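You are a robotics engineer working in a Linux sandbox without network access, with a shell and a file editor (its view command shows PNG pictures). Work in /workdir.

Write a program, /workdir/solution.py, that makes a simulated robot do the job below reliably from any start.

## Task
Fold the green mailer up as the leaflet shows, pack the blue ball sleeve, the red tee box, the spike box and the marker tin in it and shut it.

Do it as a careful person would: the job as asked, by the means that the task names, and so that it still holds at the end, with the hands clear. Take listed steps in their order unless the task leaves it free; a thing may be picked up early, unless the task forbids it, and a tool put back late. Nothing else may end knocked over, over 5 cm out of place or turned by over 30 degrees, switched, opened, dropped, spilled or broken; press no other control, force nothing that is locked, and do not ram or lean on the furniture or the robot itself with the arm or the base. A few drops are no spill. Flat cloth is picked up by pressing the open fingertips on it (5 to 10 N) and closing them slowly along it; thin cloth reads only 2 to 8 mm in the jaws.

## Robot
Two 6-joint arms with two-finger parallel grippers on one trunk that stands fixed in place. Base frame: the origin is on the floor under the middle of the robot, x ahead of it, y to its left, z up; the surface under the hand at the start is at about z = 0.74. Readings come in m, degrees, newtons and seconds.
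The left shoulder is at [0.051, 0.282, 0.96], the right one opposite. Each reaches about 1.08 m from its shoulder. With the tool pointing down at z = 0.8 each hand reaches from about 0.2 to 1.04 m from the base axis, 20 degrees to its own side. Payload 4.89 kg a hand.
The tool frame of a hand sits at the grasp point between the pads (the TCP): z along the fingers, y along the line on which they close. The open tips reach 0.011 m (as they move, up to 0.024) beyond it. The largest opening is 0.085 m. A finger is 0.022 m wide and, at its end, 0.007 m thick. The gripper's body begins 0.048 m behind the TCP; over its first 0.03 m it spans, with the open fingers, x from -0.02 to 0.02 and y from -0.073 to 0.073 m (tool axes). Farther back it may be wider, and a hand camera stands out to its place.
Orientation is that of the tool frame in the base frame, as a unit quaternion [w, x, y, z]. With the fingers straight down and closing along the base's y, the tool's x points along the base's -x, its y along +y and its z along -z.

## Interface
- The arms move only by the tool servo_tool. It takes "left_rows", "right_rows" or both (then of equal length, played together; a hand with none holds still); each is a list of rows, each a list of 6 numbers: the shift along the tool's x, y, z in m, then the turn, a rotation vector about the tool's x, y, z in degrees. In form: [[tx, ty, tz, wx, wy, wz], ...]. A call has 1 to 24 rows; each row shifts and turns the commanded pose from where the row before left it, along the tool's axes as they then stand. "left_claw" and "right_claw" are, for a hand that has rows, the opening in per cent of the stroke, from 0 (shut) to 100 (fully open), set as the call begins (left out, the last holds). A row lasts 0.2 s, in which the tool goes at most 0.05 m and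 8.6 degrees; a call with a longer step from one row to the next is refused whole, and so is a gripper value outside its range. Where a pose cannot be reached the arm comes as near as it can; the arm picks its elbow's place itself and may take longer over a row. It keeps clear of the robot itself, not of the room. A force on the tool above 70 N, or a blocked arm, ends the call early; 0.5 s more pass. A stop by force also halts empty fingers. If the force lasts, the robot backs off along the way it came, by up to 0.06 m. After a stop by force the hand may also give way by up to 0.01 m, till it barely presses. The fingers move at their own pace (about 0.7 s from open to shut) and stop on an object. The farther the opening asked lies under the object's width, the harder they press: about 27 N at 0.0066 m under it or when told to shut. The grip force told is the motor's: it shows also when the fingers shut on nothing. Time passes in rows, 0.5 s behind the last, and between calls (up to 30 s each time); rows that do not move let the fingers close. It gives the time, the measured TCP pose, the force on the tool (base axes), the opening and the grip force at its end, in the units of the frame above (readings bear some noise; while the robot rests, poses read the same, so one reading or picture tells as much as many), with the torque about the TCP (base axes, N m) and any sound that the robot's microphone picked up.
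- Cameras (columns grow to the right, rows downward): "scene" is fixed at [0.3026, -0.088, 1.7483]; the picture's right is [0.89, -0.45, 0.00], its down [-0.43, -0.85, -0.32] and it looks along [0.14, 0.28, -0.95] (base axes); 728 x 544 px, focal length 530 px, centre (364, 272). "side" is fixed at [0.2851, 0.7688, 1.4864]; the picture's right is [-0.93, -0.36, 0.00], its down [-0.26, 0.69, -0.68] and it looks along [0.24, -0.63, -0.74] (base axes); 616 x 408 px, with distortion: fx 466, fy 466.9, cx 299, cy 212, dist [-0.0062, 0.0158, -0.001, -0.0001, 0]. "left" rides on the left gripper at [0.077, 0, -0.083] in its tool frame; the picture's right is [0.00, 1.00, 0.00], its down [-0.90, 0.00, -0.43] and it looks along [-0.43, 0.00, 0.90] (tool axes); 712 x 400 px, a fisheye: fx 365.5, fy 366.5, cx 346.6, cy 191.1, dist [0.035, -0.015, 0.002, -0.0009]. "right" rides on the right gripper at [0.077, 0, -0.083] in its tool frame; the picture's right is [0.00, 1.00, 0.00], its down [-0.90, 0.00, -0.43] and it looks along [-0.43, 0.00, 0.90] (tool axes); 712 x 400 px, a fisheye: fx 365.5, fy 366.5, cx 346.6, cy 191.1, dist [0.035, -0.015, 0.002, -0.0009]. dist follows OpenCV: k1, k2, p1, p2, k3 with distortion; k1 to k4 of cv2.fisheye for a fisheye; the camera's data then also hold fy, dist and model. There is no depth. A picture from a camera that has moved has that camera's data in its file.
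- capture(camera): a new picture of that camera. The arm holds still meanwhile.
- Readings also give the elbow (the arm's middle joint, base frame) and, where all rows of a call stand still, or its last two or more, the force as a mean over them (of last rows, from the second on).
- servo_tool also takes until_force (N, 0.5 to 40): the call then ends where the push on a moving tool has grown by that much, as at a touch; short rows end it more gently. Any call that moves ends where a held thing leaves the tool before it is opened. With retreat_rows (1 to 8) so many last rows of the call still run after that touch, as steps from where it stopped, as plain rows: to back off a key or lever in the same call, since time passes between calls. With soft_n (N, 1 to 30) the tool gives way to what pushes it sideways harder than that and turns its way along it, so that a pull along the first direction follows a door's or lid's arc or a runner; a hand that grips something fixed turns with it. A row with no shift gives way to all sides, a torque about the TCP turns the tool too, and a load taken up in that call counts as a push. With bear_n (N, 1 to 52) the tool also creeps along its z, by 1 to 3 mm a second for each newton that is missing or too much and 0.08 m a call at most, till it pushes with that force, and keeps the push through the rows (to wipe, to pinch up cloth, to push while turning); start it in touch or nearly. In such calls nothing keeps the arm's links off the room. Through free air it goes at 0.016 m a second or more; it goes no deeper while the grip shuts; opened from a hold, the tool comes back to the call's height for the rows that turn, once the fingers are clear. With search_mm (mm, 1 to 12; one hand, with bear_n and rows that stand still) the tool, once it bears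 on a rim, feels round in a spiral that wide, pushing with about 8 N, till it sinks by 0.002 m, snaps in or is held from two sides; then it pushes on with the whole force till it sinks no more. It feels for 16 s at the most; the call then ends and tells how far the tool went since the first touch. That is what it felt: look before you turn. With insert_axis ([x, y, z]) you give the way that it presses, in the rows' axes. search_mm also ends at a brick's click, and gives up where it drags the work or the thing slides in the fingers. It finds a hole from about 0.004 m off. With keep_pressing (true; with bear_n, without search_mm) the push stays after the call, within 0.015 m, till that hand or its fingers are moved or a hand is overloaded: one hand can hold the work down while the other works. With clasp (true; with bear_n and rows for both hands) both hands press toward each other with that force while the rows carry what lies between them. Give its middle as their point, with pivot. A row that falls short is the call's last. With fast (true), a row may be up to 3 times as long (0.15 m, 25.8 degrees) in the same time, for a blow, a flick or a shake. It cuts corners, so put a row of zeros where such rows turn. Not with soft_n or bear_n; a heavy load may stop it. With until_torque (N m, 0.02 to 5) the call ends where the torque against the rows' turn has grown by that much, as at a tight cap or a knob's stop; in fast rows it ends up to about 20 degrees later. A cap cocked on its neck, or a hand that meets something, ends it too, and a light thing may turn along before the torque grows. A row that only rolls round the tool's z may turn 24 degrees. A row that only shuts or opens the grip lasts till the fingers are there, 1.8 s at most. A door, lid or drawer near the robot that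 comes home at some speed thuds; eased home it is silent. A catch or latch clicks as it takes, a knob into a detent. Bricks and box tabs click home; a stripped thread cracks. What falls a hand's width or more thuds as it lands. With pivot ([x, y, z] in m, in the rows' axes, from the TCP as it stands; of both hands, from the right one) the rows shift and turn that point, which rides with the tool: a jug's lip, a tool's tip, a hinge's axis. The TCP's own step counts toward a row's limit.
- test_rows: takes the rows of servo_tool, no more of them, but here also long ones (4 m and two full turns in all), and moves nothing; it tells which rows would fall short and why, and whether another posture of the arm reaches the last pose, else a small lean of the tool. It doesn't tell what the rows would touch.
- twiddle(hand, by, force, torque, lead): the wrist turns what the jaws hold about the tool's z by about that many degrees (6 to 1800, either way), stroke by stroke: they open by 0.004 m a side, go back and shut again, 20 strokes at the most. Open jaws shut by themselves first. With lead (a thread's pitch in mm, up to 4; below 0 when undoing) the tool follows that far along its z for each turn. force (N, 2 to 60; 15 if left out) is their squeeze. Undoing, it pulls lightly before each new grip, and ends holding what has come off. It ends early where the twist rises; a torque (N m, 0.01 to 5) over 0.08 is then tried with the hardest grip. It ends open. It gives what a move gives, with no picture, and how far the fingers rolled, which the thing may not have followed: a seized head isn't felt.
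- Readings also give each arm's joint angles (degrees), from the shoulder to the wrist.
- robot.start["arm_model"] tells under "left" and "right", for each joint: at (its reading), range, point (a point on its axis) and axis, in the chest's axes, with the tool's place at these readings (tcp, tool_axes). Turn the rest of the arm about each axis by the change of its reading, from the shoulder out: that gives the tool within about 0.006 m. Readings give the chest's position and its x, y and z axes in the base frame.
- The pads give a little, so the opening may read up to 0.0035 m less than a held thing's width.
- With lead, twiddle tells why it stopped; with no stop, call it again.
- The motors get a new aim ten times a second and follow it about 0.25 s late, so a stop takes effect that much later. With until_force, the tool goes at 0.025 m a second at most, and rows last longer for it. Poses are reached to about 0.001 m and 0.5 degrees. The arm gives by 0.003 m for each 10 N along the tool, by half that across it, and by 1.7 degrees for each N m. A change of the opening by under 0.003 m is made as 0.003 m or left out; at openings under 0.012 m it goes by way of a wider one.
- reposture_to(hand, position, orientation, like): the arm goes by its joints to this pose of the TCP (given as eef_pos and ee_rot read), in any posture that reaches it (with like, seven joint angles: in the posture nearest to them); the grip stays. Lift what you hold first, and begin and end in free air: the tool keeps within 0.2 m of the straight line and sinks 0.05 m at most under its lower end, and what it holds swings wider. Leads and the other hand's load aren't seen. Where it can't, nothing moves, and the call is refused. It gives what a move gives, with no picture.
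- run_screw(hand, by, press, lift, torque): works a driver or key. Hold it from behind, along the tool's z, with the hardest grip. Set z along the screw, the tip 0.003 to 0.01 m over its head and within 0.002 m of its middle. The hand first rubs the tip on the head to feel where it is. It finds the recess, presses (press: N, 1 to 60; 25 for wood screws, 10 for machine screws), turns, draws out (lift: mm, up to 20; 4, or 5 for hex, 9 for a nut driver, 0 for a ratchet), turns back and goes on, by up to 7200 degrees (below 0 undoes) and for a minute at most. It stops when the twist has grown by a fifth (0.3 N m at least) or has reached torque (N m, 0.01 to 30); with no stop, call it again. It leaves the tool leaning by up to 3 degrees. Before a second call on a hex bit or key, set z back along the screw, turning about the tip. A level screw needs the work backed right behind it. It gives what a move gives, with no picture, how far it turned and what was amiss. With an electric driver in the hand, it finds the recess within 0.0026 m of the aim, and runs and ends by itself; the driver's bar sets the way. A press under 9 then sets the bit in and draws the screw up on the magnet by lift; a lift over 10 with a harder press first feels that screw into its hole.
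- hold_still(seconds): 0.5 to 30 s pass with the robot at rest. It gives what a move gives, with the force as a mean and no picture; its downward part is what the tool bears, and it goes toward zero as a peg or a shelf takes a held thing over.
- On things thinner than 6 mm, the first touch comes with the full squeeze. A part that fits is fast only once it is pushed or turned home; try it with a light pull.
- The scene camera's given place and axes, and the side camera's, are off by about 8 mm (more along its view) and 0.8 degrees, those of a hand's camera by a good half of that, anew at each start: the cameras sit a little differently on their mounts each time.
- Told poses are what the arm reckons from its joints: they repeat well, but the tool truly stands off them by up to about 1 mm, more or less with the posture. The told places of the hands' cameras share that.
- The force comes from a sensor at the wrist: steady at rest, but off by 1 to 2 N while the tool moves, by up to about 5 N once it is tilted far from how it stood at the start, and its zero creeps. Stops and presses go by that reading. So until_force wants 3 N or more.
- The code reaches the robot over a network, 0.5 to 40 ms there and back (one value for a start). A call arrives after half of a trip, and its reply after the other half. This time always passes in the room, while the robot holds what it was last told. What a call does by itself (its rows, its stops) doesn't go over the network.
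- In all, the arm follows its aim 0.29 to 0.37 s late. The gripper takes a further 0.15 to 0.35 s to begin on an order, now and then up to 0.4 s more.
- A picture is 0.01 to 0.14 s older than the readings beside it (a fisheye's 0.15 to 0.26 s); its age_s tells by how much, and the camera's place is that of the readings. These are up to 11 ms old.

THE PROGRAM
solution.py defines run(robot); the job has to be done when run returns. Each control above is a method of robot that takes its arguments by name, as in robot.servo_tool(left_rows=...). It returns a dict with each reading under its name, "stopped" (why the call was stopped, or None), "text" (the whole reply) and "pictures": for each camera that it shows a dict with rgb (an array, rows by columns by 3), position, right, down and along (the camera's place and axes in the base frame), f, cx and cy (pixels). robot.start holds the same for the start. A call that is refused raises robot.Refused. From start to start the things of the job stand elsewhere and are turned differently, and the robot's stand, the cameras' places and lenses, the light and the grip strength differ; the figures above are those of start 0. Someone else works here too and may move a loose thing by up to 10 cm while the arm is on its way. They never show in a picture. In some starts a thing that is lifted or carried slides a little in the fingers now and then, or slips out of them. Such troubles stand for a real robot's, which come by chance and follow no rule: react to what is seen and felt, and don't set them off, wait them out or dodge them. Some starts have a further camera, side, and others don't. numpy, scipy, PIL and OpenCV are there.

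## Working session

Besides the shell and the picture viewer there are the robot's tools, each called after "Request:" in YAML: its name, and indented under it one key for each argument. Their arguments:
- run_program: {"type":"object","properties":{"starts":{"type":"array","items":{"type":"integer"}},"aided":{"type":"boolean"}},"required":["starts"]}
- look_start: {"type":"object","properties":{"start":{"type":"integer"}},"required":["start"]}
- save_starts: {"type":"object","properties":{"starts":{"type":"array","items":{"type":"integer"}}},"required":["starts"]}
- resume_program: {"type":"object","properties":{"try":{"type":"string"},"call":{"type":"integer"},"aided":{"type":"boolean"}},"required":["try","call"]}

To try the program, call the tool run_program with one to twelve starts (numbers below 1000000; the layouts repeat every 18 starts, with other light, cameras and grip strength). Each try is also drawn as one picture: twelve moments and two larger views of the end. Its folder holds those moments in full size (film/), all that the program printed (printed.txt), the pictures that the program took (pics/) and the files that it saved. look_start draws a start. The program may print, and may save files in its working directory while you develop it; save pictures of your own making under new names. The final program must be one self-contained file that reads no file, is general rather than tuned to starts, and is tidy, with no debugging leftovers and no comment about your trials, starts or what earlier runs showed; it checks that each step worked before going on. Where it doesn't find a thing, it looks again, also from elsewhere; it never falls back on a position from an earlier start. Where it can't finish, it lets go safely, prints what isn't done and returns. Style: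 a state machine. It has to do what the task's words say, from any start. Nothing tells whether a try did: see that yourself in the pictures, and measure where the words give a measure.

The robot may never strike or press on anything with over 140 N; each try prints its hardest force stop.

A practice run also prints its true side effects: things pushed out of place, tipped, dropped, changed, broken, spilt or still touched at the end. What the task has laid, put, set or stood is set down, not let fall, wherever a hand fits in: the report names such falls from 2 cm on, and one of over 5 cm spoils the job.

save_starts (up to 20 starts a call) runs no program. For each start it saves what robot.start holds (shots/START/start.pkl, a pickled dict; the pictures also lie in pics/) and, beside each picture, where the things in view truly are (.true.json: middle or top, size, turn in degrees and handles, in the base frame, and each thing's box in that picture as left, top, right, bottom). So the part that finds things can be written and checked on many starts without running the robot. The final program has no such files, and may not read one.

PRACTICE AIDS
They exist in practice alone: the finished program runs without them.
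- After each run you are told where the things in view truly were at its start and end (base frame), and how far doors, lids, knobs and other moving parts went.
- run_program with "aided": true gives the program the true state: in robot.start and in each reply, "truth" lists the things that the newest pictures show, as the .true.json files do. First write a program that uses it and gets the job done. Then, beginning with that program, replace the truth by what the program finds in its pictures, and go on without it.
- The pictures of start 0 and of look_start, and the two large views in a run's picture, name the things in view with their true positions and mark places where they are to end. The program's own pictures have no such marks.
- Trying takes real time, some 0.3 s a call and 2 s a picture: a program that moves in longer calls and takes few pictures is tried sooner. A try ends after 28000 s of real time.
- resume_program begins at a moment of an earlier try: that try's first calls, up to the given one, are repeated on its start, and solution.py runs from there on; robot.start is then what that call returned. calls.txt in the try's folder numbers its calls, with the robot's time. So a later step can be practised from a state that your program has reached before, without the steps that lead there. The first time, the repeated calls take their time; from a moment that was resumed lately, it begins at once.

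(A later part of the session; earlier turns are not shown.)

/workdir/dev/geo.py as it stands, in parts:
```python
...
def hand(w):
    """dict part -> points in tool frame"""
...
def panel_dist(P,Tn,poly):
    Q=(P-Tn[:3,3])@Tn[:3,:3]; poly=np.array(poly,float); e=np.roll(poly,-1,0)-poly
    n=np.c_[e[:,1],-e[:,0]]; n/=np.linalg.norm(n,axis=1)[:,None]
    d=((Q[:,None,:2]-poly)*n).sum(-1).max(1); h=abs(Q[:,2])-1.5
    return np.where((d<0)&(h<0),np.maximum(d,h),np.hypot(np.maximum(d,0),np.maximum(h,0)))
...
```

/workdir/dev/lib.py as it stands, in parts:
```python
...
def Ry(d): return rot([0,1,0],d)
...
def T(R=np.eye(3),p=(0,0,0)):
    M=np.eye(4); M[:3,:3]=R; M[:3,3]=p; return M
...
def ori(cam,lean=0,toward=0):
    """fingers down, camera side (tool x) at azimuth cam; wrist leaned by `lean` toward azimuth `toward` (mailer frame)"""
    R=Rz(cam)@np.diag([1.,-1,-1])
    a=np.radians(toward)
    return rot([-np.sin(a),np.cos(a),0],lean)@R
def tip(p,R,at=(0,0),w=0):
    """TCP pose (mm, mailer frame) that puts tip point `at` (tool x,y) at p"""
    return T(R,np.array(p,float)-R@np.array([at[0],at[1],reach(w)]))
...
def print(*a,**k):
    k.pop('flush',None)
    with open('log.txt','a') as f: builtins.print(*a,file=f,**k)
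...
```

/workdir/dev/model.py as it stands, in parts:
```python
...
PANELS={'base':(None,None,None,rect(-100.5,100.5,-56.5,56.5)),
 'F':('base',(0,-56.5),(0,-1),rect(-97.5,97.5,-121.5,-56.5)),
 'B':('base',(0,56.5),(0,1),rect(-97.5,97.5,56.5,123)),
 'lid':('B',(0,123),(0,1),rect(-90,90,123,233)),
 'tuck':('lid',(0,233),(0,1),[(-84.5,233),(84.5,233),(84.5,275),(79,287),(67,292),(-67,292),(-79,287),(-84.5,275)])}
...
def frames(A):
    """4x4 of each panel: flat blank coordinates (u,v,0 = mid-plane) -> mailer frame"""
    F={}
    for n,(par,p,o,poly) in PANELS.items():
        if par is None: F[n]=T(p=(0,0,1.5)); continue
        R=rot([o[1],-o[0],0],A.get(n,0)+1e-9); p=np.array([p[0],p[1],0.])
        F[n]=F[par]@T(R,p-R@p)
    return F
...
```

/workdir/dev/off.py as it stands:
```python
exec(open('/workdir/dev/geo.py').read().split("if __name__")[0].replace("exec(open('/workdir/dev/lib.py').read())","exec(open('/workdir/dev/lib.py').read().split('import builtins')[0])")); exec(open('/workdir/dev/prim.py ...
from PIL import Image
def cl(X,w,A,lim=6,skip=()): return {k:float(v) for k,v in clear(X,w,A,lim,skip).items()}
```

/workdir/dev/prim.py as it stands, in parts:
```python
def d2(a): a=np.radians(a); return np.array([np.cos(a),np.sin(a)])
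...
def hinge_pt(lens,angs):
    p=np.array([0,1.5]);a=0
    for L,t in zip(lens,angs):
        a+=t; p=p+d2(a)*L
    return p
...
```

Request:
resume_program:
  try: "030_start4"
  call: 74
  aided: true

```text
start 4: the program ran to its end; ended at 267 s after 41 calls; force stops 0; side effects: prize box is still touched; picture: runs/041_start4/film.png
truly, at the start (base frame, m): green mailer middle [0.429, 0.252, 0.741], turned -90.0 degrees; blue ball sleeve middle [0.549, -0.045, 0.772], turned -19.0 degrees; green mailer inside top [0.433, 0.252, 0.743], turned -90.0 degrees; red tee box middle [0.524, -0.119, 0.76], turned -19.0 degrees; spike box middle [0.457, -0.178, 0.762], turned -19.0 degrees; marker tin middle [0.543, -0.207, 0.759], turned -19.0 degrees; prize goods board middle [0.524, -0.119, 0.744], turned -19.0 degrees; green mailer back wall middle [0.519, 0.252, 0.741], turned to -0.0 degrees (shut 90.0, open 0.0); green mailer right back ear middle [0.518, 0.13, 0.741], turned to 0.0 degrees (shut 90.0, open 0.0); green mailer lid middle [0.608, 0.253, 0.741], turned to -0.0 degrees (shut 90.0, open 0.0); green mailer right lid wing middle [0.608, 0.138, 0.741], turned to 0.0 degrees (shut 90.0, open 0.0); green mailer right outer wall middle [0.43, 0.118, 0.741], turned to -0.0 degrees (shut 90.0, open 0.0); green mailer right wall top middle [0.43, 0.081, 0.741], turned to 0.0 degrees (shut 90.0, open 0.0); green mailer left back ear middle [0.517, 0.375, 0.741], turned to 0.0 degrees (shut 90.0, open 0.0); green mailer tuck flap middle [0.692, 0.253, 0.741], turned to -0.0 degrees (shut 90.0, open 0.0); green mailer right inner wall middle [0.43, 0.044, 0.741], turned to 0.0 degrees (shut 90.0, open 0.0)
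truly, at the end (base frame, m): green mailer middle [0.435, 0.255, 0.741], turned -87.0 degrees; blue ball sleeve middle [0.549, -0.045, 0.772], turned -19.0 degrees; green mailer inside top [0.439, 0.256, 0.743], turned -87.0 degrees; red tee box middle [0.524, -0.119, 0.76], turned -19.0 degrees; spike box middle [0.457, -0.178, 0.762], turned -19.0 degrees; marker tin middle [0.543, -0.207, 0.759], turned -19.0 degrees; green mailer right wall top middle [0.44, 0.158, 0.809], turned to 81.4 degrees (shut 90.0, open 0.0); green mailer left front ear middle [0.397, 0.352, 0.774], turned to 88.7 degrees (shut 90.0, open 0.0); green mailer right lid wing middle [0.499, 0.144, 0.863], turned to -0.7 degrees (shut 90.0, open 0.0); green mailer front wall middle [0.377, 0.252, 0.775], turned to 88.9 degrees (shut 90.0, open 0.0); green mailer left back ear middle [0.461, 0.353, 0.774], turned to 93.6 degrees (shut 90.0, open 0.0); green mailer back wall middle [0.492, 0.258, 0.775], turned to 88.7 degrees (shut 90.0, open 0.0); green mailer right inner wall middle [0.44, 0.162, 0.777], turned to 97.9 degrees (shut 90.0, open 0.0); green mailer right outer wall middle [0.44, 0.155, 0.775], turned to 89.6 degrees (shut 90.0, open 0.0); green mailer right front ear middle [0.408, 0.156, 0.774], turned to 89.5 degrees (shut 90.0, open 0.0); green mailer right back ear middle [0.472, 0.16, 0.774], turned to 89.5 degrees (shut 90.0, open 0.0)
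truly, parts that move: green mailer back wall turns from 90 (shut) to 0 (open) degrees: -0 at the start, -0 to 89.3 on the way, 88.7 at the end; green mailer right back ear turns from 90 (shut) to 0 (open) degrees: 0 at the start, 0 to 90.3 on the way, 89.5 at the end; green mailer lid turns from 90 (shut) to 0 (open) degrees: -0 at the start, -0 to 1.3 on the way, 1.3 at the end; green mailer right lid wing turns from 90 (shut) to 0 (open) degrees: 0 at the start, -0.8 to 0 on the way, -0.7 at the end; green mailer right outer wall turns from 90 (shut) to 0 (open) degrees: -0 at the start, -0.1 to 90.2 on the way, 89.6 at the end; green mailer right wall top turns from 90 (shut) to 0 (open) degrees: 0 at the start, -0.7 to 98.8 on the way, 81.4 at the end; green mailer left back ear turns from 90 (shut) to 0 (open) degrees: 0 at the start, 0 to 93.9 on the way, 93.6 at the end; green mailer tuck flap turns from 90 (shut) to 0 (open) degrees: -0 at the start, -0 to 5.4 on the way, 5.4 at the end
```

```bash
cd /workdir/runs; cat 041_start4/log.txt | cut -c1-200 | tail -n +13; ls 041_start4/pics
```

```text
#16 p2 t227 R [92.2 -8.9 73.4] F[0.1 1.9 8.5] w0.0 g19 eBR=90 oR=90 tR=53 iR=55 | -1 1 1 y0 t0 (l15)
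#17 deeper t228 R [92.  -9.1 71.9] F[-0.4 -0.4 10.2] w0.0 g19 tR=64 iR=46 | -1 1 1 y0 t0 (l15)
#18 deeper t229 R [91.5 -8.9 71. ] F[ 0.1  1.5 11. ] w0.0 g19 tR=74 iR=40 | -1 1 1 y0 t0 (l15)
#19 deeper t230 R [91.7 -9.1 69.2] F[-0.1 -0.8 11.6] w0.0 g19 tR=87 iR=34 | -1 1 1 y0 t0 (l14)
#20 wait t232 tR=91 iR=33 | -1 1 1 y0 t0 (l15) (r11)
#21 p2off t234 R [179.4  -9.7  77.6] F[-0.4  0.8 -0.1] w0.0 g23 oR=50 tR=49 | -1 1 1 y0 t0 (l15)
#23 at t238 R [148.2  -1.6  75.3] F[ 1.1  0.1 -1.4] w64.8 g0 | -0 0 1 y0 t0 (l14)
#24 in t241 R [79.8 -1.8 51.8] F[2.9 0.1 0. ] w65.6 g1 oR=85 tR=59 iR=36 | -0 0 1 y0 t0 (l14)
#25 V68,47 w53 t243 R [80.1 -1.4 43.5] F[ 0.3 -0.2 -0.2] w52.8 g0 oR=87 tR=72 iR=41 | -0 0 1 y0 t0 (l15)
#26 V75,55 w45 t244 R [82.2 -2.1 37.6] F[ 1.  -0.2 -0.7] w45.2 g0 tR=82 iR=45 | -0 0 1 y0 t0 (l15)
#27 V80,64 w38 t246 R [84.1 -1.8 30.3] F[ 3.  -0.1 -0.2] w36.0 g2 eFR=90 oR=90 tR=88 iR=54 | -0 0 1 y0 t0 (l14)
#28 V82,73 w31 t247 R [87.  -2.1 24.7] F[0.6 0.7 2.2] w29.6 g2 tR=99 | -0 0 1 y0 t0 (l15)
   STOP 29 stopped in row 1 (right hand): the held thing left the tool; the commanded pose is now the measured one
#29 V82,82 w25 t250 R [90.4 -2.6 21.1] F[-0.2  0.4 -0.5] w24.8 g1 iR=63 | -0 0 1 y0 t0 stopped in row 1 (right hand): the held thing left the tool; the commanded pose is now the measured one
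#30 w17 t252 R [93.   0.3 21.5] F[ 0.9 -1.9  4.9] w21.2 g15 tR=87 iR=79 | 1 2 1 y0 t0
#31 w13 t253 R [95.   0.3 22. ] F[ 2.1 -1.1  6.8] w17.6 g16 tR=78 iR=92 | 1 2 1 y0 t0
   STOP 32 stopped in row 2 (right hand): the held thing left the tool; the commanded pose is now the measured one
#32 w10 t255 R [96.9 -0.2 18.9] F[-0.1  0.9  0.6] w13.2 g0 tR=80 iR=100 | -2 2 1 y0 t0 stopped in row 2 (right hand): the held thing left the tool; the commanded pose is now the measured one
#33 shut t256 R [97.8 -0.1 19.2] F[-0.3  0.1  0.1] w9.6 g7 tR=81 | 0 2 2 y0 t0 heard: click, click
#34 drag t257 R [97.6  0.  19.1] F[ 1.5 -1.6  9.2] w9.6 g8 | 0 2 1 y0 t0
#35 drag t259 R [97.7  0.4 16.9] F[ 2.3 -1.7 11.6] w9.6 g10 | 0 2 1 y0 t0
#36 drag t260 R [97.4  0.6 14. ] F[ 2.4 -1.2 12.6] w9.2 g10 | 0 3 1 y0 t0
#37 drag t262 R [97.7  1.2 10.7] F[ 1.9  0.6 12.5] w9.2 g10 | 0 3 1 y0 t0
#38 open t264 R [97.7  1.1 10.6] F[-0.1 -0.1  0. ] w12.8 g0 iR=98 | 0 3 1 y0 t0
#39 open t266 R [97.8  1.1 12.4] F[ 0.1 -0.   0.3] w39.6 g0 | 0 3 1 y0 t0
#41 cap right B=89 F=89 eBL=94 eBR=90 eFL=89 eFR=90 oR=90 tR=81 iR=98 | 0 3 1 y0 t0
100_side.json
100_side.png
146_right.json
146_right.png
```

View /workdir/v/top.png

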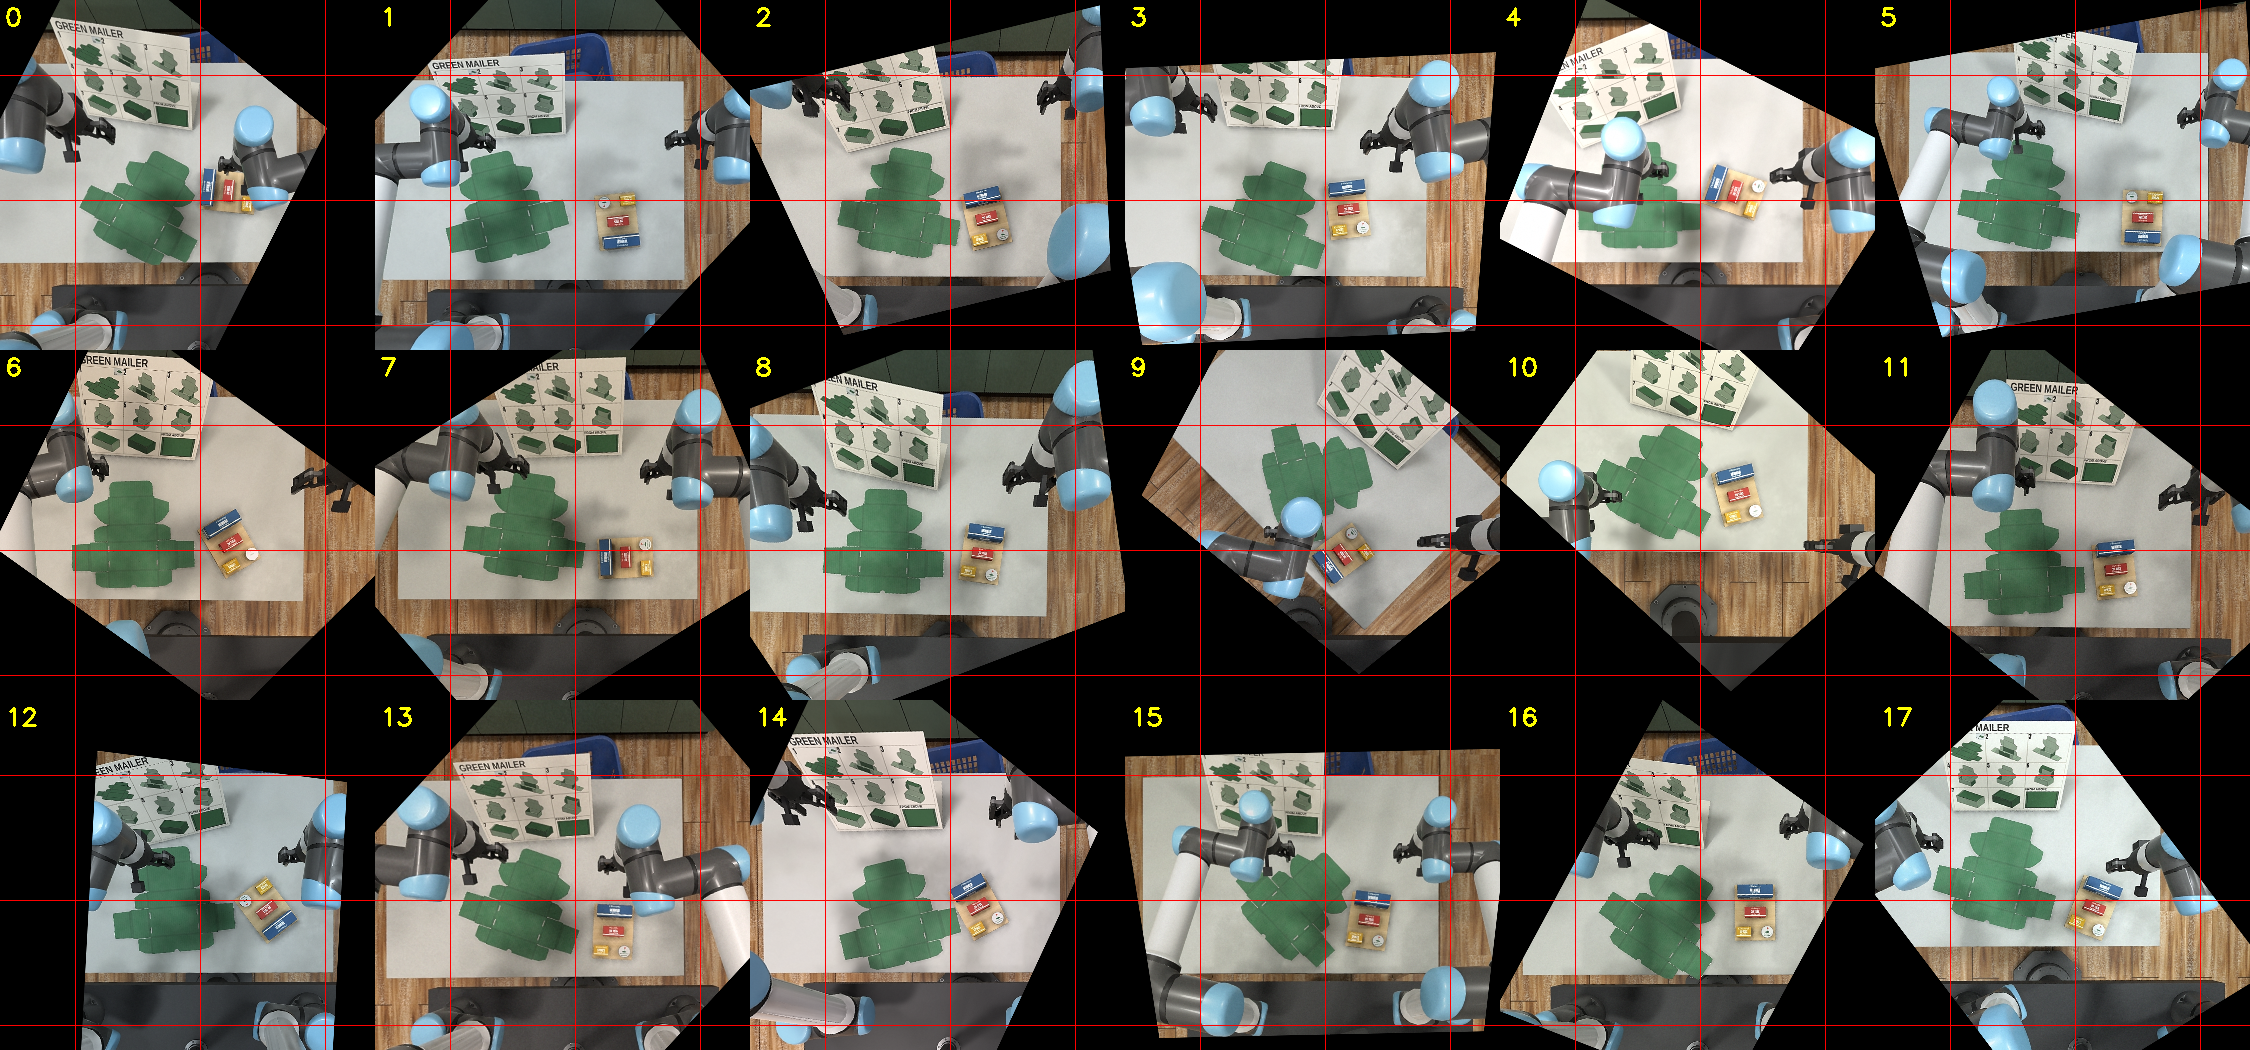

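```bash
cd /workdir/dev; cat > ear_s2.py <<'EOF'
exec(open('off.py').read())
def earp(f,e,lean,tw,cam,gap=0,r=40,z=24,wall=88):
    n_=('eB' if f>0 else 'eF')+'R'
    Tn=frames({'B':wall,'F':wall,n_:e})[n_]
    p=(Tn@[97.5+r,f*(56.5+z),-1.5-gap,1])[:3]; n=-Tn[:3,2]
    R=ori(cam,lean,tw)
    return tip(p+n*(abs(n@R[:,0])*11+abs(n@R[:,1])*7),R)
P0=hand(0); ALL=np.vstack([v[::3] for k,v in P0.items()])
def score(f,e,lean,tw,cam,z=24,r=40,det=False):
    X=earp(f,e,lean,tw,cam,z=z,r=r); P=ALL@X[:3,:3].T+X[:3,3]
    n_=('eB' if f>0 else 'eF')+'R'
    A={'B':88,'F':88,'eBR':92,'eFR':-10,n_:e}; F=frames(A); out={}
    for n in ('B','F','lid','tuck','wR','eBR','eFR'):
        Q=P if n!=n_ else P[ALL[:,2]<-22]
        out[n]=panel_dist(Q,F[n],PANELS[n][3]).min()+(8 if n==n_ else 0)
    out['table']=P[:,2].min()-3
    return out if det else min(out.values())
for f in (1,-1):
  for e in (-38,-15,10,35,60,90,120,140,160):
    res=[]
    for lean in (10,20,30,40,48):
        for tw in (-90,-60,-30,0,30):
            for cam in (-90,-60,-30,0):
                res.append((min(score(f,e,lean,tw,cam,z=30),14)-lean*0.05,lean,tw,cam))
    res.sort(reverse=True); print(f,e,[(round(r[0]+r[1]*.05),)+r[1:] for r in res[:9]])
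EOF
time python ear_s2.py
```

```text
1 -38 [(14, 40, 30, 0), (14, 40, 30, -60), (14, 40, 30, -90), (14, 40, 0, 0), (14, 48, 30, 0), (14, 48, 30, -30), (14, 48, 30, -60), (14, 48, 30, -90), (14, 48, 0, 0)]
1 -15 [(14, 30, 30, -90), (14, 40, 30, 0), (14, 40, 30, -90), (14, 40, 0, 0), (14, 40, 0, -30), (14, 40, -30, 0), (14, 40, -30, -30), (14, 48, 30, 0), (14, 48, 30, -30)]
1 10 [(14, 30, 0, 0), (14, 30, -30, -30), (14, 40, 30, 0), (14, 40, 0, 0), (14, 40, 0, -30), (14, 40, -30, 0), (14, 40, -30, -30), (14, 40, -30, -60), (14, 40, -60, -30)]
1 35 [(14, 20, -60, -60), (14, 30, 0, 0), (14, 30, 0, -30), (14, 30, -30, 0), (14, 30, -30, -30), (14, 30, -30, -60), (14, 30, -60, -30), (14, 30, -60, -60), (14, 30, -60, -90)]
1 60 [(14, 10, -60, -90), (14, 10, -90, -90), (14, 20, -30, -60), (14, 20, -30, -90), (14, 20, -60, -60), (14, 20, -60, -90), (14, 20, -90, -60), (14, 20, -90, -90), (14, 30, 0, -30)]
1 90 [(14, 10, -30, -90), (14, 10, -60, -90), (14, 10, -90, -60), (14, 10, -90, -90), (14, 20, -30, -60), (14, 20, -30, -90), (14, 20, -60, -60), (14, 20, -60, -90), (14, 20, -90, -30)]
1 120 [(14, 10, -30, -90), (14, 10, -60, -60), (14, 10, -60, -90), (14, 10, -90, -60), (14, 10, -90, -90), (14, 20, -30, -60), (14, 20, -30, -90), (14, 20, -60, -60), (14, 20, -60, -90)]
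1 140 [(14, 10, -30, -90), (14, 10, -60, -90), (14, 10, -90, -90), (14, 20, -30, -90), (14, 20, -60, -60), (14, 20, -60, -90), (14, 20, -90, -60), (14, 20, -90, -90), (14, 30, -30, -60)]
1 160 [(14, 10, -90, -90), (14, 20, -60, -90), (14, 20, -90, -90), (14, 20, -30, -90), (14, 20, -90, -60), (14, 30, -90, -90), (13, 10, -60, -90), (14, 30, -60, -90), (14, 30, -90, -60)]
-1 -38 [(14, 10, 30, 0), (14, 10, 30, -30), (14, 10, 30, -60), (14, 10, 30, -90), (14, 10, 0, 0), (14, 10, 0, -30), (14, 10, 0, -60), (14, 10, 0, -90), (14, 10, -30, 0)]
-1 -15 [(14, 10, 30, 0), (14, 10, 30, -30), (14, 10, 30, -60), (14, 10, 30, -90), (14, 10, 0, 0), (14, 10, 0, -30), (14, 10, 0, -60), (14, 10, 0, -90), (14, 10, -30, 0)]
-1 10 [(14, 10, 30, 0), (14, 10, 30, -30), (14, 10, 30, -60), (14, 10, 30, -90), (14, 10, 0, 0), (14, 10, 0, -30), (14, 10, 0, -60), (14, 10, 0, -90), (14, 10, -30, 0)]
-1 35 [(14, 10, 30, 0), (14, 10, 30, -30), (14, 10, 30, -60), (14, 10, 30, -90), (14, 10, 0, 0), (14, 10, 0, -30), (14, 10, 0, -60), (14, 10, 0, -90), (14, 10, -30, 0)]
-1 60 [(14, 10, 30, 0), (14, 10, 30, -30), (14, 10, 30, -60), (14, 10, 30, -90), (14, 10, 0, 0), (14, 10, 0, -30), (14, 10, 0, -60), (14, 10, 0, -90), (14, 10, -30, 0)]
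-1 90 [(14, 10, 30, -60), (14, 10, 0, 0), (14, 10, 0, -30), (14, 10, 0, -60), (14, 10, -30, -30), (14, 10, -30, -60), (14, 10, -60, -90), (14, 10, -30, -90), (14, 10, -90, -90)]
-1 120 [(14, 10, 0, -30), (14, 10, 0, -60), (13, 10, -30, -60), (13, 20, 0, -30), (13, 10, 30, -60), (13, 20, 0, -60), (14, 48, 0, 0), (12, 10, -90, -90), (13, 30, 0, 0)]
-1 140 [(14, 10, 30, -30), (14, 10, 30, -60), (14, 10, 30, -90), (14, 10, 0, -90), (14, 10, -30, -90), (14, 20, 0, -90), (13, 10, 0, -60), (14, 30, 0, -90), (13, 10, 0, 0)]
-1 160 [(14, 20, 30, -90), (13, 20, 30, -60), (12, 10, 30, -90), (11, 10, 30, -60), (10, 10, 30, 0), (11, 20, 30, -30), (11, 30, 30, -90), (10, 20, 30, 0), (9, 10, 30, -30)]
real	0m3.685s
user	0m3.723s
sys	0m0.064s
```

```bash
cd /workdir/dev; cat > wing_s.py <<'EOF'
exec(open('off.py').read())
from scipy.spatial import cKDTree
A0=dict(B=89,F=89,eBL=90,eFL=90,eBR=90,eFR=90,oR=90,tR=81,iR=99,oL=90,tL=81,iL=99,lid=-38,tuck=52)
def tuckp(u,B,lid,th,s=55,side=0):
    q=hinge_pt((66.5,110),(B,lid))+s*d2(th)
    return T(ori(180,90-th,90)@Ry(side),[u,56.5+q[0],q[1]])
for side in (-25,25): print(side,tuckp(20,89,-38,103,side=side)[:3,2])
Y=tuckp(20,89,-38,103,50,side=-25); print(cl(Y,3,A0,10))
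HP=np.vstack(list(hand(3).values()))@Y[:3,:3].T+Y[:3,3]; tree=cKDTree(HP)
def wingp(e,lean,tw,cam,gap=0,r=42,sl=68):
    Tn=frames(dict(A0,wR=e))['wR']
    p=(Tn@[90+r,123+sl,-1.5-gap,1])[:3]; n=-Tn[:3,2]
    R=ori(cam,lean,tw)
    return tip(p+n*(abs(n@R[:,0])*11+abs(n@R[:,1])*7)+0,R),n
P0=hand(0); ALL=np.vstack([v[::3] for k,v in P0.items()])
def score(e,lean,tw,cam,det=False):
    X,nn=wingp(e,lean,tw,cam); P=ALL@X[:3,:3].T+X[:3,3]
    A=dict(A0,wR=e); F=frames(A); out={}
    for n in ('B','lid','tuck','wR','oR','tR'):
        Q=P if n!='wR' else P[ALL[:,2]<-5]
        out[n]=panel_dist(Q,F[n],PANELS[n][3]).min()+(10 if n=='wR' else 0)
    out['table']=P[:,2].min()-3
    out['hand']=tree.query(P[::2])[0].min()-25
    return out if det else min(out.values())
for e in (-5,20,45,70,95,120,140,160):
    res=[]
    for lean in (10,20,30,40,50,60):
        for tw in (-90,-60,-30,0,30,60):
            for cam in (-90,-60,-30,0,30):
                res.append((min(score(e,lean,tw,cam),14)-lean*0.05,lean,tw,cam))
    res.sort(reverse=True); print(e,[(round(r[0]+r[1]*.05),)+r[1:] for r in res[:10]])
EOF
time python wing_s.py
```

```text
-25 [ 0.4  0.2 -0.9]
25 [-0.4  0.2 -0.9]
{'pad+:tuck': 0.0, 'pad-:tuck': -0.0, 'link:tuck': 2.3}
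-5 [(14, 10, 60, 0), (14, 10, 30, 30), (14, 10, 30, 0), (14, 10, 30, -30), (14, 10, 0, 30), (14, 10, 0, 0), (14, 10, 0, -30), (14, 10, 0, -60), (14, 10, -30, 30), (14, 10, -30, 0)]
20 [(14, 10, 60, 30), (14, 10, 60, 0), (14, 10, 60, -30), (14, 10, 60, -60), (14, 10, 30, 30), (14, 10, 30, 0), (14, 10, 30, -30), (14, 10, 30, -60), (14, 10, 0, 30), (14, 10, 0, 0)]
45 [(14, 10, 60, 30), (14, 10, 60, 0), (14, 10, 60, -30), (14, 10, 60, -60), (14, 10, 30, 30), (14, 10, 30, 0), (14, 10, 30, -30), (14, 10, 30, -60), (14, 10, 30, -90), (14, 10, 0, 30)]
70 [(14, 10, 60, 0), (14, 10, 60, -30), (14, 10, 60, -60), (14, 10, 30, 30), (14, 10, 30, 0), (14, 10, 30, -30), (14, 10, 30, -60), (14, 10, 30, -90), (14, 10, 0, 30), (14, 10, 0, 0)]
95 [(14, 10, 60, -30), (14, 10, 30, 0), (14, 10, 30, -30), (14, 10, 30, -60), (14, 10, 0, 30), (14, 10, 0, 0), (14, 10, 0, -30), (14, 10, 0, -60), (14, 10, -30, 30), (14, 10, -30, 0)]
120 [(14, 10, 0, -30), (14, 10, -30, -30), (14, 10, -60, 0), (14, 10, -60, -30), (14, 20, 30, -30), (14, 20, 0, -30), (14, 20, 0, -60), (14, 20, -30, 0), (14, 20, -30, -30), (14, 20, -30, -60)]
140 [(14, 30, 0, -30), (14, 30, -30, 0), (14, 30, -30, -30), (14, 30, -30, -60), (14, 30, -60, 0), (14, 30, -60, -30), (14, 30, -60, -60), (14, 40, 0, -30), (14, 40, 0, -60), (14, 40, 0, -90)]
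160 [(14, 40, -60, -60), (14, 50, -30, -60), (14, 50, -90, -30), (14, 50, -90, -60), (13, 40, -30, -60), (14, 60, 0, -60), (14, 60, -30, -60), (14, 60, -90, -30), (14, 60, -90, -60), (14, 60, -90, -90)]
real	0m4.239s
user	0m4.292s
sys	0m0.080s
```

```bash
cd /workdir/dev; python3 - <<'EOF'
s=open('wing_s.py').read()
s=s.replace("lid=-38","lid=-22").replace("tuckp(20,89,-38,103,50,side=-25)","tuckp(10,89,-22,119,50,side=-25)")
s=s.replace("    return out if det else min(out.values())","    if -X[:3,2]@nn<0.03: return -9\n    return out if det else min(out.values())")
s=s.replace("P[ALL[:,2]<-5]","P[ALL[:,2]<-15]")
open('wing_s.py','w').write(s)
EOF
python wing_s.py
```

```text
-25 [ 0.4  0.2 -0.9]
25 [-0.4  0.2 -0.9]
{'pad+:tuck': 0.0, 'pad-:tuck': -0.0, 'link:tuck': 2.3}
-5 [(14, 30, 60, 30), (14, 30, 60, 0), (14, 30, 60, -30), (14, 30, 60, -60), (14, 30, 60, -90), (14, 40, 60, 30), (14, 40, 60, 0), (14, 40, 60, -30), (14, 40, 60, -60), (14, 40, 60, -90)]
20 [(14, 30, 60, 30), (14, 30, 60, 0), (14, 30, 60, -30), (14, 30, 60, -60), (14, 30, 60, -90), (14, 30, 30, 30), (14, 30, 30, 0), (14, 30, 30, -30), (14, 30, 30, -60), (14, 30, 30, -90)]
45 [(14, 20, 60, 30), (14, 20, 60, 0), (14, 20, 60, -30), (14, 20, 30, 30), (14, 20, 30, 0), (14, 20, 30, -30), (14, 20, 30, -60), (14, 20, 30, -90), (14, 30, 60, 30), (14, 30, 60, 0)]
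70 [(14, 10, 30, 0), (14, 10, 30, -30), (14, 10, 30, -60), (14, 10, 0, 0), (14, 10, 0, -30), (14, 10, 0, -60), (14, 20, 60, 30), (14, 20, 60, 0), (14, 20, 60, -30), (14, 20, 30, 30)]
95 [(14, 10, 30, -30), (14, 10, 30, -60), (14, 10, 0, -30), (14, 10, 0, -60), (14, 10, -30, -30), (14, 10, -30, -60), (14, 10, -60, -30), (14, 10, -60, -60), (14, 10, -90, -30), (14, 20, 30, 0)]
120 [(14, 20, 0, -60), (14, 20, -30, -30), (14, 20, -30, -60), (14, 20, -60, -30), (14, 30, 0, -30), (14, 30, 0, -60), (14, 30, -30, 0), (14, 30, -30, -30), (14, 30, -30, -60), (14, 30, -30, -90)]
140 [(14, 30, -30, -60), (14, 30, -60, -30), (14, 30, -30, -30), (14, 40, 0, -30), (14, 40, 0, -60), (14, 40, -30, -30), (14, 40, -30, -60), (14, 40, -30, -90), (14, 40, -60, 0), (14, 40, -60, -30)]
160 [(14, 50, -30, -30), (14, 50, -30, -60), (14, 50, -60, -30), (14, 50, -60, -60), (14, 60, -30, -30), (14, 60, -30, -60), (14, 60, -60, -60), (14, 60, -90, -30), (14, 60, -90, -60), (13, 40, -30, -60)]
```

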